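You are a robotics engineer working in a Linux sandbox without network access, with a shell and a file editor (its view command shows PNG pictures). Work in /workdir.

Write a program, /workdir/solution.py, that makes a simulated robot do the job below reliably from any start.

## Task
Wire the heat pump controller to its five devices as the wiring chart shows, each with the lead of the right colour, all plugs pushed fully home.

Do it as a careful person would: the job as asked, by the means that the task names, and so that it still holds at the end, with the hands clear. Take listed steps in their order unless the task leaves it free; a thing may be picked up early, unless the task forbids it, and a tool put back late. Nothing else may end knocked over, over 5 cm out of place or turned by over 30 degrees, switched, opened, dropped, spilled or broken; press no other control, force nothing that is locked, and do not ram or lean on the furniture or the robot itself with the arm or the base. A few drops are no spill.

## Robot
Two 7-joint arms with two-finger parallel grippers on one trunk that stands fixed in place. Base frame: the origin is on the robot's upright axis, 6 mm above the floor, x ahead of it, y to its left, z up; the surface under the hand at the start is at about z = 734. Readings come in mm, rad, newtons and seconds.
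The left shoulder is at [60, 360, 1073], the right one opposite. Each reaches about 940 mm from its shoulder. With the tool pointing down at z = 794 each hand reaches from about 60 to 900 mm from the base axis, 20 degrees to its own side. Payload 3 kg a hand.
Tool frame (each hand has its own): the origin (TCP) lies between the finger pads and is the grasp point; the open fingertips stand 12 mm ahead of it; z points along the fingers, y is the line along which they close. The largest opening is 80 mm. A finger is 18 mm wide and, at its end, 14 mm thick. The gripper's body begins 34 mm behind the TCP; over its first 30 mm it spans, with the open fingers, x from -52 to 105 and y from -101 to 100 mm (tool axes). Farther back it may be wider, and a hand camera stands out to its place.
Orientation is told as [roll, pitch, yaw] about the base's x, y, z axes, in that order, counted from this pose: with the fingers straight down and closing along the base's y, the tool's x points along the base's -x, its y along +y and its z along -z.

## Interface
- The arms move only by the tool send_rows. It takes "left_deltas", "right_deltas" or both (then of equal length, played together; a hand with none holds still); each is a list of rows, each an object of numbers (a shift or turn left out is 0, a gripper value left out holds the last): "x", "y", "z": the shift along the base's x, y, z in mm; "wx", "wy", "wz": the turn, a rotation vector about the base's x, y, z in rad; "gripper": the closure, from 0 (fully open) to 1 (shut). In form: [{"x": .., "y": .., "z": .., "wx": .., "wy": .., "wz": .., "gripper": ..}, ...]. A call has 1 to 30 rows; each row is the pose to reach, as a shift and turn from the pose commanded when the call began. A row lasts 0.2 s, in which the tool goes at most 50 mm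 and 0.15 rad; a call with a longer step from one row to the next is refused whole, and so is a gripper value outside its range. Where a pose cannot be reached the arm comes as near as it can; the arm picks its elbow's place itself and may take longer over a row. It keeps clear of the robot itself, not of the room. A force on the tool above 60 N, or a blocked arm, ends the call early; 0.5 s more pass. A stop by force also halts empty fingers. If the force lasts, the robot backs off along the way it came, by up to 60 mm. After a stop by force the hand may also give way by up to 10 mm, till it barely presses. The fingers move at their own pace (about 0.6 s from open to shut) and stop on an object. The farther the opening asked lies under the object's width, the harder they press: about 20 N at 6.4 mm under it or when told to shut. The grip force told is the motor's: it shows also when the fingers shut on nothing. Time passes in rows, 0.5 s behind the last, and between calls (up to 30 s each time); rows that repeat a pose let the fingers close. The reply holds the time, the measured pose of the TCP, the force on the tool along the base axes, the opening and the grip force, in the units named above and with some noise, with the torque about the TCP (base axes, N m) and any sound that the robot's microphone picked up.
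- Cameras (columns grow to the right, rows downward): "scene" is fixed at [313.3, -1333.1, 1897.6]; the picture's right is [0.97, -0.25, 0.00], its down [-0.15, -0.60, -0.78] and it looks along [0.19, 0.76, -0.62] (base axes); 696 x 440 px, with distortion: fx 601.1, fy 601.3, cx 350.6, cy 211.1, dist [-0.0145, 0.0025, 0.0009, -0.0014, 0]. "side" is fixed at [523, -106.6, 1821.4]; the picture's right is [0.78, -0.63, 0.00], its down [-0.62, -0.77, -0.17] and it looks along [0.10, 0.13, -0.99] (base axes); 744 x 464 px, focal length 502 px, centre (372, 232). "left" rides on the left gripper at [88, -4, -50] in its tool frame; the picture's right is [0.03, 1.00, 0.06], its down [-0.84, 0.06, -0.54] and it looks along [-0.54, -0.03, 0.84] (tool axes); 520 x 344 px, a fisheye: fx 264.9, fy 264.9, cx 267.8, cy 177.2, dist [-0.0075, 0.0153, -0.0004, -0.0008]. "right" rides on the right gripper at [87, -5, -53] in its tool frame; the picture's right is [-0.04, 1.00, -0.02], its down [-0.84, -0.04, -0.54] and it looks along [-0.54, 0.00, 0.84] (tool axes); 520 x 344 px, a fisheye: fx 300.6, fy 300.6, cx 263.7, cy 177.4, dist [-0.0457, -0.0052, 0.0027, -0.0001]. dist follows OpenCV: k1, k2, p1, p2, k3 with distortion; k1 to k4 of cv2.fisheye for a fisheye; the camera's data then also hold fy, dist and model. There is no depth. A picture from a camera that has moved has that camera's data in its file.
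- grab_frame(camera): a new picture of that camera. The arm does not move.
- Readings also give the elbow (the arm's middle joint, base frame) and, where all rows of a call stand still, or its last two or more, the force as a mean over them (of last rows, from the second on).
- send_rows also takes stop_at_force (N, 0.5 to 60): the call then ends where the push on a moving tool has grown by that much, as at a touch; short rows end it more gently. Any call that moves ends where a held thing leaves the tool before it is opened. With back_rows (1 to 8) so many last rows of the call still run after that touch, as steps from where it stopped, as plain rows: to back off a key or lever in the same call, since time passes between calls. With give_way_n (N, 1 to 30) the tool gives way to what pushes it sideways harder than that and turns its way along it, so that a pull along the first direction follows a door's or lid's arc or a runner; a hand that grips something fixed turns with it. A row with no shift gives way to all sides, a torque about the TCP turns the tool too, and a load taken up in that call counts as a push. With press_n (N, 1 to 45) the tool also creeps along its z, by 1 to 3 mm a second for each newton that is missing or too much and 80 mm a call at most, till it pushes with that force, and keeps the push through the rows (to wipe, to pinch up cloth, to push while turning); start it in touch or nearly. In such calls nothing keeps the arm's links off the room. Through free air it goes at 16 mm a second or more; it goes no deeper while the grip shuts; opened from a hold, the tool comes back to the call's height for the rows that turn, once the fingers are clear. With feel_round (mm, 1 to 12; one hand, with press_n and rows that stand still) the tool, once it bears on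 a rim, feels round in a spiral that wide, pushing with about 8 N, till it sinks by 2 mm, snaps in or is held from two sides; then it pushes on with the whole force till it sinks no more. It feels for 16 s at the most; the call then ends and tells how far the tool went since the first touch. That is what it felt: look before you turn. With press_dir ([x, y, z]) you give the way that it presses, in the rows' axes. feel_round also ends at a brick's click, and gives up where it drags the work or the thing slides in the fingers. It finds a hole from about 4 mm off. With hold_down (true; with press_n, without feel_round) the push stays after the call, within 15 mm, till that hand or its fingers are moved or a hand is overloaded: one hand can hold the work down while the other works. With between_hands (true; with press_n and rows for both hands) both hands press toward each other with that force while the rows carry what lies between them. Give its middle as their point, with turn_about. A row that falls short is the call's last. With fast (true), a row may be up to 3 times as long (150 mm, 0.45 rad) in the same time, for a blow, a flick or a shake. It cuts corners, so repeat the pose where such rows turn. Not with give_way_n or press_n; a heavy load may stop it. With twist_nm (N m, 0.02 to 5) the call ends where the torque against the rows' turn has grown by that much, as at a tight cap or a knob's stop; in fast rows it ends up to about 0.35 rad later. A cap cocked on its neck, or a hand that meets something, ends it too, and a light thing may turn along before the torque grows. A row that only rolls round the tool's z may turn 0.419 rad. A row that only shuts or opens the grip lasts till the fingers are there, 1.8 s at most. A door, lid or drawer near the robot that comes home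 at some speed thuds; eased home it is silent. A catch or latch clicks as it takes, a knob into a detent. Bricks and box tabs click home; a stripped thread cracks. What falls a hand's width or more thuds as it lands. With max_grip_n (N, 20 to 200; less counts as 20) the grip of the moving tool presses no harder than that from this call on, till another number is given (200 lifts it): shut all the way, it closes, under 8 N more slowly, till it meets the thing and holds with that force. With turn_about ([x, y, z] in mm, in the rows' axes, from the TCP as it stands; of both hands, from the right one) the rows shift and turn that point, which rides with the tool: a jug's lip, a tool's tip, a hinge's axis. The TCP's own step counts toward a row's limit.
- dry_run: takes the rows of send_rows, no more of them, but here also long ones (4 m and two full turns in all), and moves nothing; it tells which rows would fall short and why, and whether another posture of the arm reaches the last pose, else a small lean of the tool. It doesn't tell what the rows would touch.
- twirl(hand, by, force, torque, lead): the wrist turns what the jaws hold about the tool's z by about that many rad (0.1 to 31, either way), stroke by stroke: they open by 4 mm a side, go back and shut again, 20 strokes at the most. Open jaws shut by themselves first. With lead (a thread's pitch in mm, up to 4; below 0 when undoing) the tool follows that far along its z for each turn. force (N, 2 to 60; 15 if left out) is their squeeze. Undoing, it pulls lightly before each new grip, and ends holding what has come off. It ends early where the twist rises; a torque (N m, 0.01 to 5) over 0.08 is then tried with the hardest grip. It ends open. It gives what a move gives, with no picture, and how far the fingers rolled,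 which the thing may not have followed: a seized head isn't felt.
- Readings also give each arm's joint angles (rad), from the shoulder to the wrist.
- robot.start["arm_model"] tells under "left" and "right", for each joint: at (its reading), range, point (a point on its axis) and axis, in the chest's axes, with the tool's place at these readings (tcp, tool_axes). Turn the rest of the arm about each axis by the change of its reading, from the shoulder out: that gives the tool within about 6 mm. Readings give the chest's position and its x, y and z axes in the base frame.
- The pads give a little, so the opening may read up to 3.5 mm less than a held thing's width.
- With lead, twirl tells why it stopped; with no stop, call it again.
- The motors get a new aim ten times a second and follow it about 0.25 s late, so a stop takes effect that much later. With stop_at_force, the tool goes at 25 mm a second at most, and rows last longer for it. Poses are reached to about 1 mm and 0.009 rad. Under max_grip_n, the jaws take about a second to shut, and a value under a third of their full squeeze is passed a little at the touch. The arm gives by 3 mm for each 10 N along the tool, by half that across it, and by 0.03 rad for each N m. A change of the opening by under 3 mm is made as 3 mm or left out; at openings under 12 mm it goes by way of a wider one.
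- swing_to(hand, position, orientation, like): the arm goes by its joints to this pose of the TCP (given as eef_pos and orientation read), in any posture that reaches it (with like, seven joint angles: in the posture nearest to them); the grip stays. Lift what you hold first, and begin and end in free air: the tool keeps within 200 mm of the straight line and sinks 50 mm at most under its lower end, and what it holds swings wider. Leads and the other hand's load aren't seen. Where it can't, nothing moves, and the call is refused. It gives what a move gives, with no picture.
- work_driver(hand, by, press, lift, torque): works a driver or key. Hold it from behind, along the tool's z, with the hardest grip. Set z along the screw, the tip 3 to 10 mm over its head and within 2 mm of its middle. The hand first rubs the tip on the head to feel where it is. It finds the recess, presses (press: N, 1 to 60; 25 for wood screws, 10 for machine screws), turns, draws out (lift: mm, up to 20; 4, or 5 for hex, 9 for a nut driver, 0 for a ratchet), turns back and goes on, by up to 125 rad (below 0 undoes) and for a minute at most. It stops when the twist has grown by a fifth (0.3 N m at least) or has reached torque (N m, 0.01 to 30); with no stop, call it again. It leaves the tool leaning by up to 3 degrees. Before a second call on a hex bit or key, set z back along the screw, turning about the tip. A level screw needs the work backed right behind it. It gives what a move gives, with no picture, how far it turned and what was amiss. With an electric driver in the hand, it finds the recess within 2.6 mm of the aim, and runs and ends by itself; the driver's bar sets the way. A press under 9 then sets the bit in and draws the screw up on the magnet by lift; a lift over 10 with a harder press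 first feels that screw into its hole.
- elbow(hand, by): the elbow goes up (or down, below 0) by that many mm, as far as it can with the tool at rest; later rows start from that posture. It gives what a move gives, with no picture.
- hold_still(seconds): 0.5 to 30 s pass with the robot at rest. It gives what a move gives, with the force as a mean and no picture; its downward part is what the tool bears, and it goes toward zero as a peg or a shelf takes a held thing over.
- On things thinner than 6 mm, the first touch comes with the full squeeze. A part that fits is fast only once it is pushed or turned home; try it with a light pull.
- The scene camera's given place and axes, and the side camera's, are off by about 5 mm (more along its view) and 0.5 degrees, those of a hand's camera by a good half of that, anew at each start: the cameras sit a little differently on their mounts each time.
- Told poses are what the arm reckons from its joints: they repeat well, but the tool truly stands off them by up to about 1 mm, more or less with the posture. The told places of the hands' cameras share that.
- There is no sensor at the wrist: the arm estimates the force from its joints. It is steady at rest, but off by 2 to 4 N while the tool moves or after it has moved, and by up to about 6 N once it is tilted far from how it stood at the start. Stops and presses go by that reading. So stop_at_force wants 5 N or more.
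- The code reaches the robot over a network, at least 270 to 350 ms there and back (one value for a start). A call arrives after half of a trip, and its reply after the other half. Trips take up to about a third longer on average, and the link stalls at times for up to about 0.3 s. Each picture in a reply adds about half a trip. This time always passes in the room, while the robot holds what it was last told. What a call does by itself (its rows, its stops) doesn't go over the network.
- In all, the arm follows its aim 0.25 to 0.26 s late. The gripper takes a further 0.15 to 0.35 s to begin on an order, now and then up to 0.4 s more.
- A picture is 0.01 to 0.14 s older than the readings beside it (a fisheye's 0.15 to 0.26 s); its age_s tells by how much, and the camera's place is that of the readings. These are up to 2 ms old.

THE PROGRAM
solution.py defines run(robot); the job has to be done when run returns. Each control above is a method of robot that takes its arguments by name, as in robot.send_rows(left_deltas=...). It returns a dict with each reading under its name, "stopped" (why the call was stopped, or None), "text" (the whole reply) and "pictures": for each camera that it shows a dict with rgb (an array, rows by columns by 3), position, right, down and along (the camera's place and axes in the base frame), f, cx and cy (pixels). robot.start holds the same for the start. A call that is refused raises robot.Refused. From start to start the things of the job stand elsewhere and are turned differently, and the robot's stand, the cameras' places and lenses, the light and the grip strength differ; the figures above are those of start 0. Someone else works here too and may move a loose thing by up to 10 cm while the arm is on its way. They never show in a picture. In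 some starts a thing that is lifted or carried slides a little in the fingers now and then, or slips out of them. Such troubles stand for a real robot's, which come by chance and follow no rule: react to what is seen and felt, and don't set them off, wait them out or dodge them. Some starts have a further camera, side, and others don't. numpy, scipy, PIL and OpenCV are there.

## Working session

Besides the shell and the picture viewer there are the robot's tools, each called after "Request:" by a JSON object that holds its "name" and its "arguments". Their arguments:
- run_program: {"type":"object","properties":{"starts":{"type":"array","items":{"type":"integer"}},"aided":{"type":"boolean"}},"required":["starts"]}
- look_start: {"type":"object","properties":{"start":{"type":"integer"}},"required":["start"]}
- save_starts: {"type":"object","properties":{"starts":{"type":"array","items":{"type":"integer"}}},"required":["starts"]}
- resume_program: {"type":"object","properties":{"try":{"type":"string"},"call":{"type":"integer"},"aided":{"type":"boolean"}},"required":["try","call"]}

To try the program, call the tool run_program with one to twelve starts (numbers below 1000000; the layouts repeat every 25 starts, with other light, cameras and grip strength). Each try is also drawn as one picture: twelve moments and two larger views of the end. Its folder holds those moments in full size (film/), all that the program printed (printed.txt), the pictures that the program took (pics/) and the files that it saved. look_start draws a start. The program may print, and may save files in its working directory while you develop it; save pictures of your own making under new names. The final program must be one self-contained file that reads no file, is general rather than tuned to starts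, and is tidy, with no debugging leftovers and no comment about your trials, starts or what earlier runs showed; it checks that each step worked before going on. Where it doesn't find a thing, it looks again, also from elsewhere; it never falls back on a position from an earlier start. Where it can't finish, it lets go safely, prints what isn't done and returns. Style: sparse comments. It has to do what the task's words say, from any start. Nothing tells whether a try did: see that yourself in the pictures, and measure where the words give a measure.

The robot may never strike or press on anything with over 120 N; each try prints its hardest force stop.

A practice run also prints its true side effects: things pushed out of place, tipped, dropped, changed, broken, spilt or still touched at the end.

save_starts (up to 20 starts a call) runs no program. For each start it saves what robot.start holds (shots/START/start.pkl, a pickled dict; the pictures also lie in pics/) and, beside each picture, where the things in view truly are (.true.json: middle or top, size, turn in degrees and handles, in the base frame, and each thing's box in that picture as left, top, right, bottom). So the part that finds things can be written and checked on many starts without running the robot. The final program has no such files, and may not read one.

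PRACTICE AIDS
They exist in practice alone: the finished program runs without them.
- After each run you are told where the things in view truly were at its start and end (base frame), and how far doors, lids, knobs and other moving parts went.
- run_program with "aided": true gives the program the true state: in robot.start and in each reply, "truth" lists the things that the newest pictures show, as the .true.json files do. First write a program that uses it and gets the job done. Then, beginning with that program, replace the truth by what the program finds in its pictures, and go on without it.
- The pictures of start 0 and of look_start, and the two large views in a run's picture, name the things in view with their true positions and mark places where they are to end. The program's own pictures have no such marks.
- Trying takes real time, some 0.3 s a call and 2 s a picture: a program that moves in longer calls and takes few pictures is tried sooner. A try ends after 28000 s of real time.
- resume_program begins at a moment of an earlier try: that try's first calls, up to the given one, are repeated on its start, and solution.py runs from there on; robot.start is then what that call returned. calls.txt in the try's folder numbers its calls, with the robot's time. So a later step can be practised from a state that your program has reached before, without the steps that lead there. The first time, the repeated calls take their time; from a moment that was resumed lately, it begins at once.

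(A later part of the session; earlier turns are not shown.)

```bash
cd /workdir && cat src/a_geom.py src/e_arms.py src/g_job.py
```

```text
import collections
import copy
import itertools

import cv2
import numpy as np
from scipy import ndimage
from scipy.optimize import least_squares, linear_sum_assignment
from scipy.sparse import coo_matrix
from scipy.sparse.csgraph import connected_components
from scipy.spatial import cKDTree
from scipy.spatial.transform import Rotation

HANDS = ("left", "right")
UP = np.array([0.0, 0.0, 1.0])
TOOL_DOWN = np.diag([-1.0, 1.0, -1.0])


def unit(v):
    v = np.asarray(v, float)
    return v / np.maximum(np.linalg.norm(v, axis=-1, keepdims=True), 1e-12)


def wrap(angle):
    return (angle + np.pi) % (2 * np.pi) - np.pi


def heading(v):
    return float(np.arctan2(v[1], v[0]))


def direction(yaw, rise=0.0):
    return np.array([np.cos(yaw) * np.cos(rise), np.sin(yaw) * np.cos(rise), np.sin(rise)])


def turn(rotvec):
    return Rotation.from_rotvec(rotvec).as_matrix()


def turn_between(start, end):
    return Rotation.from_matrix(end @ start.T).as_rotvec()


def tool_axes(roll, pitch, yaw):
    return Rotation.from_euler("xyz", np.transpose([roll, pitch, yaw])).as_matrix() @ TOOL_DOWN


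class View:
    """One picture with its camera model."""

    def __init__(self, picture):
        self.rgb = np.ascontiguousarray(picture["rgb"], dtype=np.uint8)
        self.height, self.width = self.rgb.shape[:2]
        self.pos = np.array(picture["position"], float)
        u, _, vt = np.linalg.svd(np.array([picture[k] for k in ("right", "down", "along")], float).T)
        self.axes = u @ vt
        self.focal = np.array([picture["f"], picture.get("fy", picture["f"])], float)
        self.centre = np.array([picture["cx"], picture["cy"]], float)
        self.fisheye = picture.get("model") == "fisheye"
        self.dist = np.array(picture.get("dist", np.zeros(5)), float)
        self.hand = self.tcp = self.tool = self.opening = self.rings = self.layers = None

    def remounted(self, mount):
        """The view with its camera shifted (mm, tool axes) and turned (mrad) on the hand."""
        view = copy.copy(self)
        view.pos, view.axes = self.pos + self.tool @ mount[:3], self.axes @ turn(mount[3:] / 1000)
        return view

    def _bend(self, theta):
        k, t2 = self.dist, theta * theta
        return theta * (1 + t2 * (k[0] + t2 * (k[1] + t2 * (k[2] + t2 * k[3]))))

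    def project(self, points):
        c = (np.asarray(points, float) - self.pos) @ self.axes
        if self.fisheye:
            r = np.maximum(np.hypot(c[..., 0], c[..., 1]), 1e-9)
            xy = c[..., :2] * (self._bend(np.minimum(np.arctan2(r, c[..., 2]), 1.5)) / r)[..., None]
        else:
            xy = c[..., :2] / np.maximum(c[..., 2:], 1e-3)
            r2 = np.minimum((xy ** 2).sum(-1, keepdims=True), 2.0)
            xy = xy * (1 + r2 * (self.dist[0] + r2 * self.dist[1]))
        return xy * self.focal + self.centre

    def rays(self, pixels):
        xy = (np.asarray(pixels, float) - self.centre) / self.focal
        r = np.maximum(np.linalg.norm(xy, axis=-1, keepdims=True), 1e-9)
        if self.fisheye:
            theta = r.copy()
            for _ in range(8):
                theta += r - self._bend(theta)
            c = np.concatenate([xy / r * np.sin(theta), np.cos(theta)], -1)
        else:
            xy = xy / (1 + r ** 2 * (self.dist[0] + r ** 2 * self.dist[1]))
            c = unit(np.concatenate([xy, np.ones_like(r)], -1))
        return c @ self.axes.T

    def on_plane(self, pixels, point, normal=UP):
        d = self.rays(pixels)
        return self.pos + d * (((np.asarray(point) - self.pos) @ normal) / (d @ normal))[..., None]

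    def sample(self, points, image=None):
        px = self.project(points).astype(np.float32)
        image = self.rgb if image is None else image
        return cv2.remap(image, px[..., 0], px[..., 1], cv2.INTER_LINEAR)


def grid(origin, right, down, xs, ys):
    return origin + np.asarray(xs)[None, :, None] * right + np.asarray(ys)[:, None, None] * down


def meet(origins, rays):
    """The point nearest to all rays."""
    across = np.eye(3) - rays[:, :, None] * rays[:, None, :]
    return np.linalg.solve(across.sum(0), np.einsum("nij,nj->i", across, origins))


# ---------------------------------------------------------------- arms

SIDE = {"left": 1, "right": -1}
FULL_OPENING = 80.0


def pose(position, yaw=0.0, lean=0.0):
    """Position, roll, pitch and yaw; with a lean above 0 the fingers point forward."""
    return np.r_[position, 0.0, -lean, yaw]


def shifted(start, shift):
    return start + np.r_[shift, 0, 0, 0]


def rest_pose(hand):
    return pose([470, 480 * SIDE[hand], 1040])


def reach(hand, poses):
    """The poses with their yaw brought into the wrist's range, and how many mm the arm has to spare."""
    poses = np.array(poses, float, ndmin=2)
    fingers = tool_axes(*poses[:, 3:].T)[:, :, 2]
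    flange = poses[:, :3] - 207 * fingers - [60, 360 * SIDE[hand], 1073]
    wrist = flange - 88 * unit(flange - fingers * (flange * fingers).sum(1, keepdims=True))
    middle = np.arctan2(flange[:, 1], flange[:, 0]) - SIDE[hand] * np.pi / 4
    poses[:, 5] = middle + wrap(poses[:, 5] - middle)
    return poses, np.where(abs(poses[:, 5] - middle) < 2.76, 697 - np.linalg.norm(wrist, axis=1), -100)


def within_reach(hand, goal):
    for _ in range(40):
        if reach(hand, goal)[1][0] < 5:
            goal = shifted(goal, 5 * unit([-150, 360 * SIDE[hand] - goal[1], 0]))
    return goal


class Arms:
    """Moves the hands through absolute poses and takes pictures with their cameras."""

    def __init__(self, robot):
        self.robot = robot
        self.reply = robot.start
        self.aim = {hand: self.measured(hand, 0.0) for hand in HANDS}
        self.mounts = {hand: np.zeros(6) for hand in HANDS}
        self.sounds = []
        self.brackets = {}
        for hand in HANDS:
            view = View(robot.grab_frame(camera=hand)["pictures"][hand])
            self.brackets[hand] = (view.axes.T @ tool_axes(*self.aim[hand][3:]),
                                   (self.aim[hand][:3] - view.pos) @ view.axes)

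    def measured(self, hand, near_yaw=None):
        now = np.r_[self.reply[hand + "_eef_pos"], self.reply[hand + "_orientation"]].astype(float)
        near_yaw = self.aim[hand][5] if near_yaw is None else near_yaw
        now[5] = near_yaw + wrap(now[5] - near_yaw)
        return now

    def force(self, hand):
        return np.array(self.reply.get(hand + "_mean force", self.reply[hand + "_wrist_force"]), float)

    def opening(self, hand):
        return float(self.reply[hand + "_grip_width"])

    def send(self, **arguments):
        self.reply = self.robot.send_rows(**arguments)
        self.sounds += [sound for sound in ("snap", "pop") if sound in str(self.reply.get("heard"))]
        return not self.reply["stopped"] and "out of reach" not in self.reply["text"]

    def move(self, hand, *poses, **options):
        return self.move_together({hand: poses}, **options)

    def move_together(self, paths, opening=None, step=45.0, rest=1, touching=False, **options):
        """Runs each hand through its poses. Tells whether they got there unhindered."""
        tracks = {}
        for hand, poses in paths.items():
            track, last = [], self.aim[hand]
            for goal in poses:
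                change = goal - last
                count = int(max(np.linalg.norm(change[:3]) / step, np.linalg.norm(change[3:]) / 0.125)) + 1
                track += [last + change * (k + 1) / count for k in range(count)]
                last = goal
            tracks[hand] = track or [last]
        length = max(map(len, tracks.values())) + rest
        for first in range(0, length, 24):
            rows = {}
            for hand, track in tracks.items():
                part = [track[min(k, len(track) - 1)] for k in range(first, min(first + 24, length))]
                rows[hand + "_deltas"] = [self._row(self.aim[hand], goal, opening) for goal in part]
            free = self.send(**rows, **options)
            for hand, track in tracks.items():
                self.aim[hand] = track[min(first + 24, len(track)) - 1].copy()
                error = self.measured(hand) - self.aim[hand]
                if not free:
                    self.aim[hand] += error
                elif not touching:
                    self.aim[hand] += error * np.where(abs(error) > np.repeat([1.5, 0.015], 3), 1.0, 0.25)
            if not free:
                return False
        return True

    def press(self, hand, way, force, **options):
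        self.send(**{hand + "_deltas": [{}] * 5}, press_n=force, press_dir=list(map(float, way)), **options)
        self.aim[hand] = self.measured(hand)

    @staticmethod
    def _row(start, goal, opening):
        change = np.r_[goal[:3] - start[:3], turn_between(tool_axes(*start[3:]), tool_axes(*goal[3:]))]
        row = dict(zip(("x", "y", "z", "wx", "wy", "wz"), map(float, change)))
        if opening is not None:
            row["gripper"] = float(np.clip(1 - opening / FULL_OPENING, 0, 1))
        return row

    def look(self, hand):
        view = View(self.robot.grab_frame(camera=hand)["pictures"][hand])
        axes, offset = self.brackets[hand]
        view.hand, view.tool, view.tcp = hand, view.axes @ axes, view.pos + view.axes @ offset
        view.opening = self.opening(hand)
        return view.remounted(self.mounts[hand])

    def look_from(self, poses):
        paths = {hand: [within_reach(hand, goal)] for hand, goal in poses.items()}
        self.move_together(paths, opening=FULL_OPENING, rest=2)
        return [self.look(hand) for hand in poses]


# ---------------------------------------------------------------- the job

CARRY_HEIGHT = 110.0
SEATING_FORCE = 28.0
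MOST_STEPS = 26


class Unfinished(Exception):
    """The job cannot be taken any further."""


class Job:
    def __init__(self, robot):
        self.arms = Arms(robot)
        self.row = self.wiring = None

    def view_pairs(self, place, pairs):
        """Pictures from mirrored poses; while one hand is near the middle, the other keeps outside."""
        views = []
        for inner, outer in pairs:
            for near, far in (HANDS, HANDS[::-1])[:1 if inner == outer else 2]:
                views += self.arms.look_from({near: place(SIDE[near], *inner), far: place(SIDE[far], *outer)})
        return views

    def before_row(self, sign, gap, side, height, yaw, lean):
        return pose(self.row.point(gap, sign * side, height), self.row.yaw + sign * yaw, lean)

    def find_row(self):
        def in_room(sign, x, y, z, yaw, lean):
            return pose([x, sign * y, z], sign * yaw, lean)

        def gather(new):
            for view in new:
                view.rings = spot_rings(view)
            views.extend(new)
            return find_jacks(views)

        views = []
        for shift in (0, 35, -35):
            wide = (560 + shift, 330, 1020, 0, 0.4)
            jacks = gather(self.view_pairs(in_room, [
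                (wide, wide), ((590, 70 + shift, 1030, 0, 0.75), (610, 360 + shift, 960 + shift, -0.5, 0.3))]))
            if len(jacks) < 8:
                continue
            self.row = Row(jacks)
            jacks = gather(self.view_pairs(self.before_row, [
                ((130, 50 + shift, 160, 0.7, 0.3), (130, 340 + shift, 160, -0.7, 0.3)),
                ((120, 130 + shift, 150, -0.9, 0.2), (120, 280 + shift, 130, 0, 0.45)),
                ((80, 100 + shift, 130, 0, 0.05), (70, 300 + shift, 170, 0, -0.15))]))
            if len(jacks) >= 10:
                mounts, jacks = calibrate(views, jacks)
                if len(jacks) == 10:
                    self.arms.mounts, self.row = mounts, Row(jacks)
                    return [view.remounted(mounts[view.hand]) for view in views]
        raise Unfinished("the ten jacks were not found")

    def look_at_table(self):
        top = (70, 230, 215, 0, -0.36)
        views = self.view_pairs(self.before_row, [(top, top), ((200, 100, 230, 0, 0.0), (135, 380, 220, 0, -0.15))])
        views = [classify(view, self.row) for view in views]
        self.row.depth = self.row.depth or table_depth(views, self.row)
        return Scene(views, self.row, self.wiring)

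    def above(self, start, height, gap=-np.inf):
        """The pose brought to a height over the table, and at least so far from the faces."""
        back = max(gap - self.row.gap(start[:3]), 0)
        return shifted(start, (self.row.table + height - start[2]) * UP - back * self.row.normal)

    def still_there(self, step):
        view = classify(self.arms.look(step.grip.hand), self.row)
        if step.grip.length:
            spots = grid(step.grip.point, direction(0), direction(np.pi / 2), np.arange(-2, 3), np.arange(-2, 3))
            return view.sample(spots, view.layers[COLOURS.index(step.plug.colour)] - view.layers[SHOWN]).max() > -0.5
        centres = step.plug.centre + np.array(list(itertools.product((-2, -1, 0, 1, 2), (-2, -1, 0, 1, 2), (0,))))
        scores = plug_scores([view], self.row, step.plug.colour, centres, np.tile(step.plug.axis, (len(centres), 1)))
        note('  pre-grasp score', scores.max().round(2), centres[scores.argmax()] - step.plug.centre)
        return scores.max() > 0.45 * step.plug.score

    def pick(self, step):
        arms, grip, hand = self.arms, step.grip, step.grip.hand
        idle = HANDS[1 - HANDS.index(hand)]
        height = grip.pose[2] - self.row.table
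        way_in = [self.above(grip.pose, 160, 115), self.above(grip.pose, max(height + 40, 115))]
        if not arms.move_together({hand: way_in, idle: [rest_pose(idle)]}, opening=grip.opening, rest=2):
            return False
        if not self.still_there(step) or not arms.move(hand, self.above(grip.pose, height + 24), step=30):
            return False
        if not arms.move(hand, grip.pose, step=5, rest=0, stop_at_force=10, touching=True):
            note('  touched early', arms.aim[hand][2] - grip.pose[2], arms.force(hand))
            if arms.aim[hand][2] > grip.pose[2] + 4:
                return False
        note('  down', arms.measured(hand) - grip.pose, arms.force(hand), arms.opening(hand))
        arms.move(hand, opening=0, rest=2, touching=True)
        note('  gripped', arms.opening(hand))
        if grip.length:
            return 0.5 < arms.opening(hand) < 10
        return abs(arms.opening(hand) - 13.6 * self.row.scale) < 2.2

    def lift(self, hand):
        start = self.arms.aim[hand]
        clear = max(start[2] - self.row.table + 30, 70)
        return [self.above(start, clear), self.above(start, max(clear, CARRY_HEIGHT), 115)]

    def let_go(self, hand, opening):
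        arms = self.arms
        arms.move(hand, opening=opening, rest=2, touching=True)
        start = arms.aim[hand]
        arms.move(hand, self.above(start, max(start[2] - self.row.table + 20, 110)), self.above(start, 190, 115))

    def set_down(self, step):
        arms, hand, row = self.arms, step.grip.hand, self.row
        if step.grip.length:
            start, pull = arms.aim[hand], unit((step.target[:3] - step.plug.centre) * [1, 1, 0])
            height = max(np.clip(0.5 * step.grip.length, 35, 110), start[2] - row.table + 15)
            swung = np.r_[step.plug.centre + 0.9 * step.grip.length * pull, (start[3:] + step.target[3:]) / 2]
            path = [self.above(start, height), self.above(start, height, min(row.gap(start[:3]) + 40, 105)),
                    self.above(swung, height, min(row.gap(step.target[:3]), 105)),
                    self.above(shifted(step.target, -0.1 * step.grip.length * pull), height)]
        else:
            path = self.lift(hand) + [self.above(step.target, CARRY_HEIGHT, 115), self.above(step.target, 60)]
        return arms.move(hand, *path, step.target, step=25)

    def plug_in(self, step):
        arms, hand, row, grip = self.arms, step.grip.hand, self.row, step.grip
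        lean = -grip.pose[4] - step.plug.rise
        held = (grip.point - grip.pose[:3]) @ tool_axes(*grip.pose[3:]) * [1, 0, 1]
        behind = (step.plug.centre - grip.point) @ step.plug.axis
        home = pose(row.jacks[step.jack] - (HOME_GAP * row.scale + behind) * row.normal + 0.7 * UP, row.yaw, lean)
        home = shifted(home, -tool_axes(*home[3:]) @ held)
        ready = shifted(home, -26 * row.normal)
        if not arms.move(hand, *self.lift(hand), self.above(ready, CARRY_HEIGHT, 115), self.above(ready, 85, 60), ready,
                         step=30, rest=2):
            return False
        note('inhand', arms.look(hand).opening, held, lean, behind, arms.measured(hand) - ready)
        arms.sounds.clear()
        arms.move(hand, shifted(home, -16 * row.normal), step=5)
        arms.move(hand, shifted(home, 3 * row.normal), step=3, rest=0, stop_at_force=14, touching=True)
        note('  pushed', (arms.measured(hand) - home)[:3] @ row.normal, arms.force(hand), arms.sounds)
        search = {} if "snap" in arms.sounds else {"feel_round": 5}
        arms.press(hand, row.normal, SEATING_FORCE, **search)
        short = (home - arms.aim[hand])[:3] @ row.normal
        note('  pressed', -short, arms.force(hand), arms.sounds, arms.opening(hand))
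        if "snap" in arms.sounds or short < 2:
            return True
        back = shifted(arms.aim[hand], -25 * row.normal)
        arms.move(hand, back, self.above(back, 70, 100), self.above(back, 20, 125), step=20)
        return False

    def take(self, step):
        done = self.pick(step) and (self.set_down(step) if step.jack is None else self.plug_in(step))
        self.let_go(step.grip.hand, max(self.arms.opening(step.grip.hand), 20 if step.grip.length else 26))
        return done

    def work(self):
        views = self.find_row()
        self.wiring = read_chart(views, self.row)
        setbacks, moves = [], collections.Counter()
        for _ in range(MOST_STEPS):
            scene = self.look_at_table()
            step = Planner(self.row, self.wiring, scene, setbacks).next_step(moves)
            note('scene', self, scene, step)
            if step is None:
                break
            done = self.take(step)
            note('  done' if done else '  FAILED')
            if not done or step.jack is None:
                setbacks.append(step)
                moves[step.plug.colour] += 1


def run(robot):
    job = Job(robot)
    try:
        job.work()
    except Unfinished as reason:
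        print("Not done:", reason)
    job.arms.move_together({hand: [rest_pose(hand)] for hand in HANDS})
```

```bash
cd /workdir && cat src/d_leads.py
```

```text
# ---------------------------------------------------------------- leads

COLOURS = ("red", "green", "blue", "yellow", "white")
DARK, BARE, ANY_LEAD, SHOWN = range(5, 9)


def ramp(value, low, high):
    return np.clip((value - low) / (high - low), 0, 1)


def beside_hand(view):
    """The pixels that the gripper does not hide."""
    mask = np.zeros((view.height, view.width), np.uint8)
    mask[1:-1, 1:-1] = 1
    half = view.opening / 2
    for sign in (1, -1):
        for ys, zs in (((half - 1, half + 16), (-8, 13)), ((half - 1, half + 30), (-34, -4))):
            corners = np.array(list(itertools.product((-11, 11), sign * np.array(ys), zs))) @ view.tool.T + view.tcp
            cv2.fillConvexPoly(mask, cv2.convexHull(np.int32(view.project(corners))), 0)
    rim = view.project(np.array([[22, y, -32] for y in range(-100, 101, 20)]) @ view.tool.T + view.tcp)
    cv2.fillPoly(mask, [np.int32(np.r_[rim, rim[[-1, 0]] + [0, view.height]])], 0)
    return mask * (cv2.erode(cv2.blur(view.rgb.max(-1), (9, 9)), np.ones((15, 15))) > 5)


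def classify(view, row):
    """Gives the view layers, 0 to 1, for each colour of lead, for black and for bare table."""
    shown = beside_hand(view)
    spots = grid(row.origin, row.right, -row.normal, np.arange(-500, 500, 8), np.arange(20, 250, 8))
    on_table = view.sample(spots)[view.sample(spots, shown) > 0]
    table = np.median(on_table if len(on_table) > 40 else view.rgb[shown > 0], 0)
    r, g, b = np.log((cv2.GaussianBlur(np.float32(view.rgb), (0, 0), 0.6) + 8) / np.float32(table + 8)).transpose(2, 0, 1)
    warm, cold = r - g, b - g
    leads = [ramp(warm + 0.35 * cold, 0.42, 0.85),
             ramp(np.minimum(-warm, -cold), 0.07, 0.35),
             ramp(cold - 0.3 * warm, 0.14, 0.42),
             ramp(-cold, 0.35, 0.8) * ramp(warm, 0, 0.15) * ramp(-cold - warm, -0.1, 0.1) * ramp(r, -0.2, 0.1),
             ramp(r, 0.25, 0.55) * ramp(b, -0.12, 0.08) * ramp(warm, 0.04, 0.12) * ramp(warm, 0.65, 0.5)]
    bare = ramp(np.hypot(warm, cold), 0.2, 0.08) * ramp(g, 0.55, 0.3)
    dark = ramp(np.maximum(np.maximum(r - 0.3, g), b), -0.3, -0.75) * (1 - np.max(leads, 0)) * (1 - 0.6 * bare)
    view.layers = np.float32(np.stack(leads + [dark, bare, np.max(leads, 0), shown]) * shown)
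    return view


def trace_colour(views, row, colour):
    """Points along the middle of everything thin that has this colour, and how thick it is there."""
    layer = COLOURS.index(colour)
    heights = np.arange(1.0, 135.0, 1.5)
    votes = []
    for view in views:
        hit = cv2.dilate(0.7 * view.layers[layer] + 0.3 * view.layers[ANY_LEAD], np.ones((3, 3)))
        votes.append((cv2.GaussianBlur(hit, (0, 0), 1.6) - 0.3) * view.layers[SHOWN])
    cloud = [np.zeros((0, 4))]
    for view in views:
        depth = cv2.distanceTransform(np.uint8(view.layers[layer] > 0.4), cv2.DIST_L2, 5)
        smooth = cv2.GaussianBlur(depth, (0, 0), 1.0)
        crests = sum((smooth > np.roll(smooth, (j, i), (0, 1))) & (smooth >= np.roll(smooth, (-j, -i), (0, 1)))
                     for j, i in ((0, 1), (1, 0), (1, 1), (1, -1)))
        pixels = np.argwhere((crests >= 2) & (depth > 0))[:, ::-1]
        pixels = pixels[view.rays(pixels)[:, 2] < -0.45]
        if not len(pixels):
            continue
        rays = view.rays(pixels)
        ranges = (row.table + heights - view.pos[2]) / rays[:, 2:]
        points = view.pos + ranges[..., None] * rays[:, None]
        support = sum(other.sample(points, vote) for other, vote in zip(views, votes) if other is not view)
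        best = np.arange(len(rays)), np.argmax(support - 0.002 * heights, axis=1)
        radii = (depth[pixels[:, 1], pixels[:, 0]] - 0.5) * ranges[best] / view.focal[0]
        kept = (support[best] > 0.5) & (radii < 16) & (row.clearance(points[best]) > 2) & (row.gap(points[best]) > -60)
        cloud.append(np.c_[points[best], radii][kept])
    cloud = np.concatenate(cloud)
    cloud = cloud[cKDTree(cloud[:, :3]).query_ball_point(cloud[:, :3], 4.0, return_length=True) >= 5]
    cloud = cloud[supported(cloud[:, :3], row)]
    return cloud[:, :3], cloud[:, 3]


def supported(points, row):
    """Which points belong to a long strand that rests on the table or hangs from a jack."""
    pairs = cKDTree(points).query_pairs(12.0, output_type="ndarray")
    count, strands = connected_components(coo_matrix((np.ones(len(pairs)), pairs.T), (len(points),) * 2), False)
    borne = (points[:, 2] < row.table + 16) | (cKDTree(row.jacks - 50 * row.normal).query(points)[0] < 12)
    real = [k for k in range(count)
            if borne[strands == k].any() and np.linalg.norm(np.ptp(points[strands == k], axis=0)) > 40]
    return borne | (cKDTree(points[np.isin(strands, real)]).query(points)[0] < 30)


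def thinned(points, spacing):
    """One mean point for each occupied cell."""
    cell = np.unique(np.floor(points / spacing), axis=0, return_inverse=True)[1].ravel()
    return np.stack([np.bincount(cell, column) for column in points.T], 1) / np.bincount(cell)[:, None]


class Plug:
    """A plug: the middle of its coloured body, and the way that its pin points."""

    def __init__(self, colour, centre, axis, score=1.0):
        self.colour, self.centre, self.axis, self.score = colour, centre, axis, score
        self.rise = float(np.arcsin(axis[2])) if abs(axis[2]) > 0.1 else 0.0

    def spine(self, start=-18.0, end=27.0):
        return self.centre + np.linspace(start, end, 10)[:, None] * self.axis

    def distance(self, points):
        offset = points - self.centre
        return np.linalg.norm(offset - np.clip(offset @ self.axis, -18, 27)[..., None] * self.axis, axis=-1)


def plug_marks():
    """Spots on and round a plug (along, across, toward the eye) and what colour, black and table count there."""
    marks = [(s, u, np.sqrt(49 - u * u), 1.0, -0.3, -0.3) for s in (-8, 0, 8.5) for u in (-5.5, 0, 5.5)]
    marks += [(s, 0, r, -1.0, 2.0, -0.5) for s, r in ((-13, 4), (-15, 3.6), (-17, 3.3))]
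    marks += [(s, 0, 2, 0.7, 0, -0.3) for s in (-23, -27)]
    marks += [(s, u, np.sqrt(59 - u * u), -0.6, 0, -0.6) for s in (13.5, 18) for u in (-5.5, 0, 5.5)]
    marks += [(s, 0, 1.7, 0, 0, -0.6) for s in (23, 27)]
    marks += [(s, sign * u, 0, -0.35, -0.15, 0.15) for sign in (1, -1)
              for s, u in ((-25, 6), (-17, 7), (-6, 9.5), (6, 9.5), (16, 10.5), (26, 6))]
    return np.array(marks)


PLUG_MARKS = plug_marks()


def plug_scores(views, row, colour, centres, axes):
    """How well the pictures show a plug in each of these places; about 1 at best."""
    spots, weights = PLUG_MARKS[:, :3, None] * row.scale, PLUG_MARKS[:, 3:].copy()
    if colour == "white":
        weights[PLUG_MARKS[:, 0] > 11, 0] *= 0.2
    total, count = 0.0, 0.1 * len(views)
    for view in views:
        sight = view.pos - centres
        across = np.cross(axes, unit(sight))
        clarity = (across ** 2).sum(-1) * np.minimum(300 / np.linalg.norm(sight, axis=-1), 1.5) ** 2
        across = unit(across)
        points = centres[:, None] + sum(spots[:, k] * way[:, None]
                                        for k, way in enumerate((axes, across, np.cross(across, axes))))
        seen = view.sample(points, np.dstack(view.layers[[COLOURS.index(colour), DARK, BARE, SHOWN]]))
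        total = total + clarity * (seen[..., :3] * weights).sum((1, 2))
        count = count + clarity * seen[..., 3].mean(1)
    return total / count / 14


def refine_plug(views, row, plug, spread=3.0):
    """Searches round a guess for the place that fits the pictures best."""
    random = np.random.default_rng(0)
    mean = np.r_[plug.centre, heading(plug.axis), np.arcsin(plug.axis[2])]
    scatter = np.diag([spread, spread, 3.0, 0.2, 0.15]) ** 2
    for _ in range(9):
        q = random.multivariate_normal(mean, scatter, 160, method="cholesky")
        q[:, 2] = np.maximum(q[:, 2], row.table + 5.5 + 12 * abs(np.sin(q[:, 4])))
        scores = plug_scores(views, row, plug.colour, q[:, :3], direction(q[:, 3], q[:, 4]).T)
        best = q[np.argsort(0.1 * abs(q[:, 4]) - scores)[:20]]
        scatter = 0.2 * scatter + 0.8 * (best - mean).T @ (best - mean) / len(best)
        mean = best.mean(0)
    return Plug(plug.colour, mean[:3], direction(*mean[3:]), float(scores.max()))


def find_plugs(views, row, colour, thick_points, known):
    """The plugs of one lead besides the known ones."""
    if not len(thick_points) or len(known) >= 2:
        return []
    seeds = thinned(thick_points, 4.0)[:300]
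    seeds = np.concatenate([seeds + shift for shift in ([0, 0, 0], [5, 0, 0], [-5, 0, 0], [0, 5, 0], [0, -5, 0])])
    ways = np.array([direction(yaw, rise) for rise, count in ((0, 24), (0.5, 12), (-0.5, 12), (-1.0, 8))
                     for yaw in np.arange(count) * 2 * np.pi / count])
    guesses = []
    for part in np.array_split(thinned(seeds, 3.5), 4):
        if len(part):
            scores = plug_scores(views, row, colour, np.repeat(part, len(ways), 0), np.tile(ways, (len(part), 1)))
            guesses += [Plug(colour, seed, ways[line.argmax()], line.max())
                        for seed, line in zip(part, scores.reshape(len(part), -1))]

    def apart(plug, others, room):
        return all(np.linalg.norm(plug.centre - other.centre) > room for other in others)

    tried, fitted, plugs = list(known), [], list(known)
    for guess in sorted(guesses, key=lambda plug: -plug.score):
        if guess.score > 0.15 and len(fitted) < 6 and apart(guess, tried + fitted, 8):
            tried.append(guess)
            fitted.append(refine_plug(views, row, guess))
    for plug in sorted(fitted, key=lambda plug: -plug.score):
        if plug.score > 0.42 and apart(plug, plugs, 11.5):
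            plugs.append(plug)
    return plugs[len(known):2]


def follow_cord(plug, cord):
    """Points 6 mm apart along the cord, from the plug on."""
    path, way, blind = [plug.centre - 20 * plug.axis], -plug.axis, 0
    while len(path) < 60 and blind < 5:
        offset = cord - path[-1]
        ahead, aside = offset @ way, np.linalg.norm(np.cross(offset, way), axis=1)
        near = (ahead > 4) & (ahead < 15) & (aside < 2.5 + 0.55 * ahead)
        blind = 0 if near.any() else blind + 1
        if near.any():
            way = unit(np.exp(-(aside[near] / ahead[near] / 0.5) ** 2) @ offset[near])
        path.append(path[-1] + 6 * way)
    return np.array(path[:len(path) - blind])


def table_depth(views, row):
    """How far the table reaches in front of the faces."""
    gaps = np.arange(400.0, 150.0, -2)
    spots = grid(row.origin, -row.normal, row.right, gaps, np.arange(-400, 400, 8))
    bare, shown = (sum(view.sample(spots, view.layers[layer]) for view in views).sum(0) for layer in (BARE, SHOWN))
    return float(gaps[np.argmax(bare > 0.7 * shown + 10)])


def plug_at_jack(views, row, colour, jack):
    """The best fit of a plug that stands straight in this jack."""
    centres = row.jacks[jack] - np.arange(15.0, 32.0, 0.5)[:, None] * row.normal
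    scores = plug_scores(views, row, colour, centres, np.tile(row.normal, (len(centres), 1)))
    return Plug(colour, centres[ndimage.gaussian_filter1d(scores, 1.5).argmax()], row.normal, float(scores.max()))


class Scene:
    """The leads as a set of pictures shows them."""

    def __init__(self, views, row, wiring):
        self.plugged, self.loose, self.cords = {}, [], {}
        for colour, jacks in wiring.items():
            fits = {jack: plug_at_jack(views, row, colour, jack) for jack in jacks}
            plugged = {jack: plug for jack, plug in fits.items() if plug.score > 0.42}
            points, radii = trace_colour(views, row, colour)
            self.plugged.update(plugged)
            self.loose += find_plugs(views, row, colour, points[radii > 4.2], list(plugged.values()))
            self.cords[colour] = thinned(points, 3.0)
            note('jackfit', colour, [(round(p.score, 2), round(float(row.gap(p.centre)), 1)) for p in fits.values()])
        for plug in self.plugs:
            for colour, spine in ((plug.colour, plug.spine()), ("white", plug.spine(12))):
                self.cords[colour] = self.cords[colour][cKDTree(spine).query(self.cords[colour])[0] > 10.5]

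    @property
    def plugs(self):
        return self.loose + list(self.plugged.values())

    def path(self, plug):
        return follow_cord(plug, self.cords[plug.colour])
```

```bash
cd /workdir && cat src/f_plan.py; cat tools/build.sh tools/debug_tail.py tools/common.py
```

```text
# ---------------------------------------------------------------- planning

CORD_LENGTH = 470.0
HOME_GAP = 19.7
INSERT_LEANS = (0.18, 0.26, 0.34)
BARRED = 100.0

Grip = collections.namedtuple("Grip", "hand pose opening point length cost")
Step = collections.namedtuple("Step", "plug grip jack target cost")


def tip_drop(lean):
    """How far the fingertips reach below the TCP."""
    return 12 * np.cos(lean) + 9 * abs(np.sin(lean))


def grip_pose(row, point, yaw, lean, floor):
    """The pose that has a point between the pads, with the fingertips at least `floor` above the table."""
    rise = max(row.table + floor + tip_drop(lean) - point[2], 5.0)
    return pose(point + rise * (UP - np.tan(lean) * direction(yaw)), yaw, lean)


def hand_outline():
    """Points on the lower edges of the hand in tool axes, and how each moves along y as the jaws open."""
    points = [(x, y, z, 0) for x, z in ((21, -34), (-21, -34), (28, -80), (-28, -80)) for y in np.linspace(-101, 101, 9)]
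    points += [(x, sign * y, z, 0) for x, y, z in ((-52, 17, -46), (106, 25, -38), (70, 25, -58)) for sign in (1, -1)]
    points += [(x, sign * y, z, sign / 2) for x in (-9, 9) for y, z in ((0, 12), (14, 12), (27, -24)) for sign in (1, -1)]
    return np.array(points, float)


HAND_OUTLINE = hand_outline()


def hand_distances(poses, openings, points):
    """For each pose and point, the distance from the jaws with the room between them, and from the rest of the hand."""
    x, y, z = np.moveaxis((points - poses[:, None, :3]) @ tool_axes(*poses[:, 3:].T), -1, 0).astype(np.float32)
    y, most = abs(y), np.maximum.reduce
    jaws = most([abs(x) - 9, y - openings[:, None] / 2 - 14 - np.clip(-0.6 * (z + 2), 0, 13), z - 12])
    body = most([abs(x) - 22, y - 101, z + 34])
    cameras = most([x - 107, -52 - x, y - 24, z + 38 + np.clip(0.64 * (100 - x), 0, 8)])
    return jaws, np.minimum(body, cameras)


class Planner:
    """Picks the next step: plug in what can be gripped well, or first move what cannot."""

    def __init__(self, row, wiring, scene, setbacks):
        self.row, self.wiring, self.scene, self.setbacks = row, wiring, scene, setbacks

    def crowding(self, poses, openings, plugs, cords):
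        """A cost for what the hand would meet in each pose."""
        outline = HAND_OUTLINE[:, :3] + openings[:, None, None] * HAND_OUTLINE[:, 3:] * [0, 1, 0]
        outline = outline @ tool_axes(*poses[:, 3:].T).transpose(0, 2, 1) + poses[:, None, :3]
        room = np.minimum(self.row.clearance(outline).min(1),
                          outline[:, HAND_OUTLINE[:, 3] == 0, 2].min(1) - self.row.table - 3)
        cost = np.where(room < 2.5, BARRED, ramp(room, 7, 2.5))
        free = np.flatnonzero(cost < BARRED)
        raised = ramp(cords[:, 2] - self.row.table, 4, 10)
        spines = np.reshape([plug.spine() for plug in plugs], (-1, 3))
        radii = np.tile([3, 4, 7, 7, 7, 7, 7.7, 7, 3, 2], len(plugs))
        for part in np.array_split(free, len(free) // 200 + 1) if len(free) else ():
            jaws, rest = hand_distances(poses[part], openings[part], cords)
            cost[part] += (ramp(jaws, 4, -2) * (1.5 + 2 * raised)).max(1, initial=0)
            cost[part] += ramp(rest, 0, -25).max(1, initial=0)
            jaws, rest = hand_distances(poses[part], openings[part], spines)
            cost[part] += 12 * ramp(np.minimum(jaws, rest) - radii, 3, -4).max(1, initial=0) ** 2
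        return cost

    def cords_near(self, plug, own, points):
        """The cord points round some places, without those along `own` that belong to the plug's lead."""
        cords = [cord[cKDTree(own).query(cord)[0] > 6] if colour == plug.colour else cord
                 for colour, cord in self.scene.cords.items()]
        cords = np.concatenate(cords)
        return cords[cKDTree(points).query(cords)[0] < 125]

    def grips(self, plug, choices, own, plugs):
        """Rates choices of (pose, opening, point, length of cord to the plug, cost) for both hands."""
        poses, openings, points, lengths, costs = map(np.array, zip(*choices))
        costs = costs + self.crowding(poses, openings, plugs, self.cords_near(plug, own, points))
        for failed in self.setbacks:
            same = np.linalg.norm(points - failed.grip.point, axis=1) < 15
            costs += same * np.where(abs(wrap(poses[:, 5] - failed.grip.pose[5])) < 0.2, 1.5, 0.7)
        grips = []
        for hand in HANDS:
            turned, spare = reach(hand, poses)
            total = costs + 0.5 * ramp(spare, 25, 0) + 0.1 * abs(turned[:, 5]) - 0.0005 * SIDE[hand] * poses[:, 1]
            grips += [Grip(hand, turned[k], openings[k], points[k], lengths[k], total[k])
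                      for k in np.flatnonzero((spare > 0) & (costs < BARRED))]
        return sorted(grips, key=lambda grip: grip.cost)

    def body_grips(self, plug):
        rise = plug.rise
        choices = []
        for lean, skew, along, aside in itertools.product(
                INSERT_LEANS, np.arange(-4, 5) * 0.19, (-1, -5, 3), (0, -2.5, 2.5)):
            yaw = heading(plug.axis) + skew
            point = plug.centre + (along - 5 * abs(skew)) * plug.axis
            opening = 2 * (9 * np.tan(abs(skew)) + 7.7 / np.cos(skew) + 4.5)
            cost = 2 * lean + 2.2 * skew ** 2 + 0.1 * abs(along + 1) + 0.12 * abs(aside) + 2 * abs(rise)
            middle = point + aside * direction(yaw + np.pi / 2)
            choices.append((grip_pose(self.row, middle, yaw, np.clip(lean + rise, -0.3, 0.5), 1.3),
                            opening, point, 0.0, cost))
        own = self.scene.path(plug)[:6]
        return self.grips(plug, choices, own, [other for other in self.scene.plugs if other is not plug])

    def cord_grips(self, plug):
        path, grips = self.scene.path(plug), []
        mates = [self.scene.path(other) for other in self.mates(plug)]
        for k in range(3, min(len(path) - 2, 48), 2):
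            along, choices = path[k - 2] - path[k + 2], []
            doubled = any(np.linalg.norm(mate[:64 - k] - path[k], axis=1).min() < 10 for mate in mates)
            for lean, skew, flip in itertools.product((0, 0.3, -0.3, -0.55), np.arange(-3, 4) * 0.33, (0, np.pi)):
                opening = 2 * (9 * np.tan(abs(skew)) + 6.5 / np.cos(skew) + 1)
                cost = 0.035 * k + abs(lean) + 1.6 * skew ** 2 + 2 * abs(unit(along)[2]) + 2 * doubled
                choices.append((grip_pose(self.row, path[k], heading(along) + skew + flip, lean, -0.3),
                                opening, path[k], 20.0 + 6 * k, cost))
            found = self.grips(plug, choices, path[max(k - 6, 0):k + 7], self.scene.plugs)
            for hand in HANDS:
                grips += [grip for grip in found if grip.hand == hand][:1]
        return sorted(grips, key=lambda grip: grip.cost)

    def mates(self, plug):
        return [other for other in self.scene.plugs if other.colour == plug.colour and other is not plug]

    def open_jacks(self, plug):
        return [jack for jack in self.wiring[plug.colour] if jack not in self.scene.plugged]

    def spare_at_jack(self, hand, jack, lean):
        home = self.row.jacks[jack] - (HOME_GAP - 4) * self.row.normal + 7 * UP
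        return reach(hand, pose(home, self.row.yaw, lean))[1][0]

    def insertions(self, plug, grips):
        steps = []
        for jack in self.open_jacks(plug):
            way = np.linalg.norm(self.row.jacks[jack] - plug.centre) * (len(self.open_jacks(plug)) - 1)
            for hand in HANDS:
                if self.spare_at_jack(hand, jack, INSERT_LEANS[-1]) < 0:
                    continue
                for grip in (grip for grip in grips if grip.hand == hand):
                    lean = -grip.pose[4] - plug.rise
                    spare = self.spare_at_jack(hand, jack, lean)
                    if spare > 0 and 0.15 < lean < 0.45:
                        steps.append(Step(plug, grip, jack, None, grip.cost + 0.003 * way + ramp(spare, 12, 0)))
                        if spare > 12:
                            break
        return steps

    def place_costs(self, plug, centres, yaws):
        """How hard the plug would be to pick up and plug in from each of these places."""
        poses = np.array([grip_pose(self.row, centre, yaw, 0.2, 1.3) for centre, yaw in zip(centres, yaws)])
        others = [other for other in self.scene.plugs if other is not plug]
        cords = self.cords_near(plug, self.scene.path(plug)[:35], centres)
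        cost = np.minimum(self.crowding(poses, np.full(len(poses), 34.0), others, cords), 6)
        things = np.concatenate([cords] + [other.spine() for other in others])
        cost += ramp(cKDTree(things[:, :2]).query(centres[:, :2])[0], 45, 10)
        gaps = self.row.gap(centres)
        cost += 2 * ramp(gaps, 125, 45) + 8 * ramp(self.row.depth - gaps, 70, 10) ** 2
        hands = [hand for hand in HANDS
                 if any(self.spare_at_jack(hand, jack, INSERT_LEANS[-1]) > 0 for jack in self.open_jacks(plug))]
        spare = np.max([reach(hand, poses)[1] for hand in hands or HANDS], 0)
        return cost + 3 * ramp(spare, 25, 0) + 0.01 * np.maximum(-spare, 0)

    def tether_costs(self, plug, points, length):
        """A cost for taking the cord, so far from the plug, to places where it pulls at the lead's other end."""
        cost = np.zeros(len(points))
        for mate in self.mates(plug):
            slack = CORD_LENGTH - length - np.linalg.norm(points - mate.centre + 40 * mate.axis, axis=1)
            cost += ramp(slack, 70, 0) if mate in self.scene.loose else BARRED * (slack < 50)
        return cost

    def carry(self, plug, grip):
        """The best step that sets the plug down elsewhere."""
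        row, lean = self.row, -grip.pose[4] - plug.rise
        sides = [row.side(plug.centre)] + [row.side(row.jacks[jack]) for jack in self.open_jacks(plug)]
        places = itertools.product(np.arange(100, row.depth - 50, 22), np.arange(min(sides) - 66, max(sides) + 67, 22),
                                   row.yaw + np.arange(-3, 4) * 0.5)
        centres, yaws = map(np.array, zip(*[(row.point(gap, side, 8.5), yaw) for gap, side, yaw in places]))
        poses, spare = reach(grip.hand, [grip_pose(row, centre, yaw, np.clip(lean, 0, 0.36), 2.5)
                                         for centre, yaw in zip(centres, yaws)])
        cord = self.scene.path(plug)
        trail = centres - cord[min(len(cord) - 1, 30)]
        moved = np.linalg.norm(centres - plug.centre, axis=1)
        cost = (self.place_costs(plug, centres, yaws) + self.tether_costs(plug, centres, 0) + BARRED * (spare < 5)
                + 0.002 * moved + 3 * (moved < 30) + 0.4 * abs(wrap(yaws - np.arctan2(trail[:, 1], trail[:, 0])))
                + 0.1 * abs(poses[:, 5] - grip.pose[5]))
        return Step(plug, grip, None, poses[cost.argmin()], grip.cost + cost.min())

    def drag(self, plug, grip):
        """The best step that draws the plug elsewhere by its cord."""
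        row, link = self.row, heading(grip.point - plug.centre)
        turns, ways = np.array(list(itertools.product(np.arange(-6, 7) * 0.25, np.arange(35, 200, 18)))).T
        pulls = direction(link + turns, 0 * turns).T
        centres = np.r_[plug.centre[:2], row.table + 7.5] + ways[:, None] * pulls
        ends = centres + 0.95 * grip.length * pulls
        path = self.scene.path(plug)
        k = int(np.linalg.norm(path - grip.point, axis=1).argmin())
        outward = grip.pose[5] + np.pi * (direction(grip.pose[5]) @ (path[k + 2] - path[k - 2]) < 0)
        swings = wrap(link - outward) + turns
        yaws = grip.pose[5] + swings - np.clip(swings, -0.4, 0.4)
        poses, spare = reach(grip.hand, [grip_pose(row, end, yaw, 0.0, 14) for end, yaw in zip(ends, yaws)])
        others = [other for other in self.scene.plugs if other is not plug]
        cost = (self.place_costs(plug, centres, link + turns + np.pi) + self.tether_costs(plug, ends, grip.length)
                + self.crowding(poses, np.full(len(poses), 20.0), others, np.zeros((0, 3)))
                + BARRED * ((spare < 5) | (abs(poses[:, 5] - yaws) > 1) | (row.gap(ends) < 60))
                + 0.004 * ways + 0.3 * abs(turns) + 0.02 * np.maximum(row.gap(ends) - row.depth, 0))
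        for other in others:
            if other in self.scene.loose:
                passing = np.min([other.distance(plug.centre + share * (centres - plug.centre)) for share in (0.4, 0.7)], 0)
                cost += ramp(passing, 20, 8)
        return Step(plug, grip, None, poses[cost.argmin()], grip.cost + cost.min())

    def best_step(self, plug):
        grips = self.body_grips(plug)
        steps = self.insertions(plug, grips)
        if min((step.cost for step in steps), default=BARRED) > 3:
            moves = [self.carry(plug, grip) for grip in grips[:1]]
            moves += [self.drag(plug, grip) for grip in self.cord_grips(plug)[:6]]
            steps += [step._replace(cost=step.cost + 1.2) for step in moves]
        return min((step for step in steps if step.cost < BARRED), key=lambda step: step.cost, default=None)

    def next_step(self, moves):
        """Leads that are begun and plugs near the faces come first, before other cords cover them."""
        def rank(step):
            begun = len(self.open_jacks(step.plug)) == 1
            return 0.5 * step.cost + min(self.row.gap(step.plug.centre), 150) / 50 - 2 * begun + 0.4 * moves[step.plug.colour]

        steps = [step for step in map(self.best_step, self.scene.loose) if step]
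        note('options', [(s.plug.colour[0], 'I' if s.jack is not None else 'D' if s.grip.length else 'C', round(float(s.cost), 1)) for s in steps])
        return min(steps, key=rank, default=None)
#!/bin/bash
cd /workdir
if [ "$1" = final ]; then cat src/*.py | grep -v -E '^\s*note\(' > solution.py; else cat src/*.py $2 tools/debug_tail.py > solution.py; fi
python3 -m py_compile solution.py && wc -l solution.py


import pickle as _pickle, sys as _sys, traceback as _tb, time as _time
class _Spy:
    def __init__(s,robot):
        s._r=robot; s.start=robot.start; s.Refused=robot.Refused; s.n=0; s.f=open('log.pkl','wb'); s.truth={}
        _pickle.dump(('start',{},robot.start),s.f)
    def __getattr__(s,name):
        def call(**kw):
            r=getattr(s._r,name)(**kw); s.n+=1
            q=dict(r)
            q['pictures']={c:{**p,'rgb':cv2.imencode('.png',np.asarray(p['rgb'],np.uint8))[1]} for c,p in r.get('pictures',{}).items()}
            _pickle.dump((name,kw,q),s.f); s.f.flush()
            odd=[l[:170] for l in r['text'].split('\n') if l.startswith(('heard','stopped')) or 'out of reach' in l or 'went since' in l]
            if odd and name!='dry_run': print('      [%d]'%s.n,odd)
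            return r
        return call
_run=run
_scenes=[]
def note(*a):
    if a[0]=='scene':
        _,job,sc,st=a; row=job.row; P=lambda p:(p.colour,p.centre,p.axis,p.score)
        _scenes.append(dict(n=_spy.n,jacks=row.jacks,depth=row.depth,mounts=job.arms.mounts,wiring=job.wiring,cords=sc.cords,loose=[P(p) for p in sc.loose],plugged={j:P(p) for j,p in sc.plugged.items()},
            step=st and (P(st.plug),tuple(st.grip),st.jack,st.target,st.cost)))
        _pickle.dump(_scenes,open('scenes.pkl','wb'))
        a=['STEP',len(_scenes)-1,'t=%.0f'%job.arms.reply['time_s'],'in',len(sc.plugged),'loose',len(sc.loose)]
        if st: a+=[st.plug.colour,'at gap %.0f side %.0f h %.0f hd %.0f rise %.2f'%(row.gap(st.plug.centre),row.side(st.plug.centre),st.plug.centre[2]-row.table,np.degrees(heading(st.plug.axis)-row.yaw),st.plug.rise),
            st.grip.hand,'jack %d'%st.jack if st.jack is not None else 'drag %.0f'%st.grip.length if st.grip.length else 'carry','cost %.1f/%.1f open %.0f lean %.2f'%(st.grip.cost,st.cost,st.grip.opening,-st.grip.pose[4])]
    print('[%d %.0fs]'%(_spy.n,_time.process_time()),*a,flush=True)
def run(robot):
    global _spy
    np.set_printoptions(precision=2,suppress=True,linewidth=170)
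    keep=_sys.stdout; _sys.stdout=open('out.txt','w'); _spy=_Spy(robot)
    try: _run(_spy)
    except Exception: _tb.print_exc(file=_sys.stdout); print('CRASH',file=keep)
    finally: _sys.stdout.flush(); _sys.stdout=keep
import pickle,sys,glob,json,time,os
sys.path.insert(0,'/workdir/tools'); from mont import mont
for _f in sorted(glob.glob('/workdir/src/*.py')): exec(compile(open(_f).read(),_f,'exec'))
np.set_printoptions(precision=2,suppress=True,linewidth=170)
def load_views(path):
    out=[]
    for r in pickle.load(open(path,'rb')):
        c=list(r['pictures'])[0]; v=View(r['pictures'][c]); v.hand=c; v.truth=r.get('truth'); s=r['state']; v.state=s
        if c in HANDS: v.tcp=np.array(s[c+'_eef_pos']); v.tool=tool_axes(*s[c+'_orientation'])
        out.append(v)
    return out
def note(*a): print(*a)
def read_log(path):
    f=open(path,'rb'); out=[]
    while True:
        try: name,kw,r=pickle.load(f)
        except Exception: return out
        if name!='start':
            for p in r['pictures'].values(): p['rgb']=cv2.imdecode(p['rgb'],1)
        out.append((name,kw,r))
class Replay:
    class Refused(Exception): pass
    class End(BaseException): pass
    def __init__(s,d,stop=None):
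        s.log=read_log(d+'/log.pkl'); s.start=s.log[0][2]; s.n=0; s.stop=stop
    def __getattr__(s,name):
        def call(**kw):
            if s.n+1>=len(s.log) or s.n==s.stop: raise Replay.End()
            s.n+=1
            if s.log[s.n][0]!=name: print('diverged at',s.n); raise Replay.End()
            return s.log[s.n][2]
        return call
def rundir(s,n=None): return sorted(glob.glob('/workdir/runs/%s_start%d'%('*' if n is None else '%03d'%n,s)))[-1]
PAL=np.array([(255,0,0),(0,200,0),(0,60,255),(255,220,0),(255,255,255),(255,0,255),(50,50,50)],float)
def layer_img(v):
    im=np.clip(v.layers[:7].transpose(1,2,0)@PAL,0,255); im[v.layers[SHOWN]==0]=(90,60,30); return np.uint8(im)

VERBOSE=False
def true_plugs(tr):
    out=[]
    for t in tr:
        if t['name'].endswith(' plug'):
            d=direction(np.radians(t['yaw']+90)); out.append(Plug(t['name'].split()[0],np.array(t['centre'])-4.5*d,d,t['tilt']))
    return out
def draw_map(row,clouds,plugs=(),k=1.0,extra=()):
    W,H=int(1000*k),int(520*k); im=np.full((H,W,3),70,np.uint8)
    P=lambda p:(int((500-row.side(p))*k),int((30+row.gap(p))*k)); Z=lambda p:(int((500-row.side(p))*k),int((510-(p[2]-row.table))*k))
    cv2.line(im,(0,int(30*k)),(W,int(30*k)),(0,0,0)); cv2.line(im,(0,int(510*k)),(W,int(510*k)),(0,0,0))
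    for j in row.jacks: cv2.circle(im,P(j),5,(200,160,0),1)
    for c,pts in clouds.items():
        col=PAL[COLOURS.index(c)]
        for p in pts:
            cv2.circle(im,P(p),1,tuple(col*(0.6+0.4*min(1,(p[2]-row.table)/30))),-1); cv2.circle(im,Z(p),1,tuple(col),-1)
    for p in plugs:
        col=tuple(PAL[COLOURS.index(p.colour)])
        cv2.line(im,P(p.centre-6*p.axis),P(p.centre+12*p.axis),col,int(11*k)); cv2.line(im,P(p.centre-20*p.axis),P(p.centre+29*p.axis),(0,0,0),2)
    for p in extra: cv2.circle(im,P(p),1,(255,0,255),-1)
    return im
def draw_step(row,scene,steps,k=0.52):
    im=draw_map(row,scene.cords,scene.plugs,k)[:int(350*k)].copy()
    P=lambda p:(int((500-row.side(p))*k),int((30+row.gap(p))*k))
    for st in steps:
        if st is None: continue
        for q,col in ((st.grip.pose,(255,0,255)),(st.target,(0,255,255))):
            if q is None: continue
            R=tool_axes(*q[3:]); w=st.grip.opening/2
            for sg in (1,-1): cv2.polylines(im,[np.int32([P(q[:3]+R@[x,sg*y,8]) for x,y in ((-9,w),(9,w),(9,w+14),(-9,w+14))])],True,col)
            cv2.line(im,P(q[:3]),P(q[:3]+R@[25,0,0]),col)
        cv2.line(im,P(st.grip.point),P(row.jacks[st.jack] if st.jack is not None else st.target[:3]),(120,160,160))
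    return im
def load_scenes(d):
    out=[]
    for q in pickle.load(open(d+'/scenes.pkl','rb')):
        row=Row(q['jacks']); row.depth=q['depth']; sc=Scene.__new__(Scene); sc.cords=q['cords']; sc.loose=[Plug(*p) for p in q['loose']]; sc.plugged={j:Plug(*p) for j,p in q['plugged'].items()}
        st=q['step']; st=st and Step(min(sc.plugs,key=lambda p:np.linalg.norm(p.centre-st[0][1])) if sc.plugs else Plug(*st[0]),Grip(*st[1]),*st[2:])
        out.append((row,sc,st,q))
    return out
```

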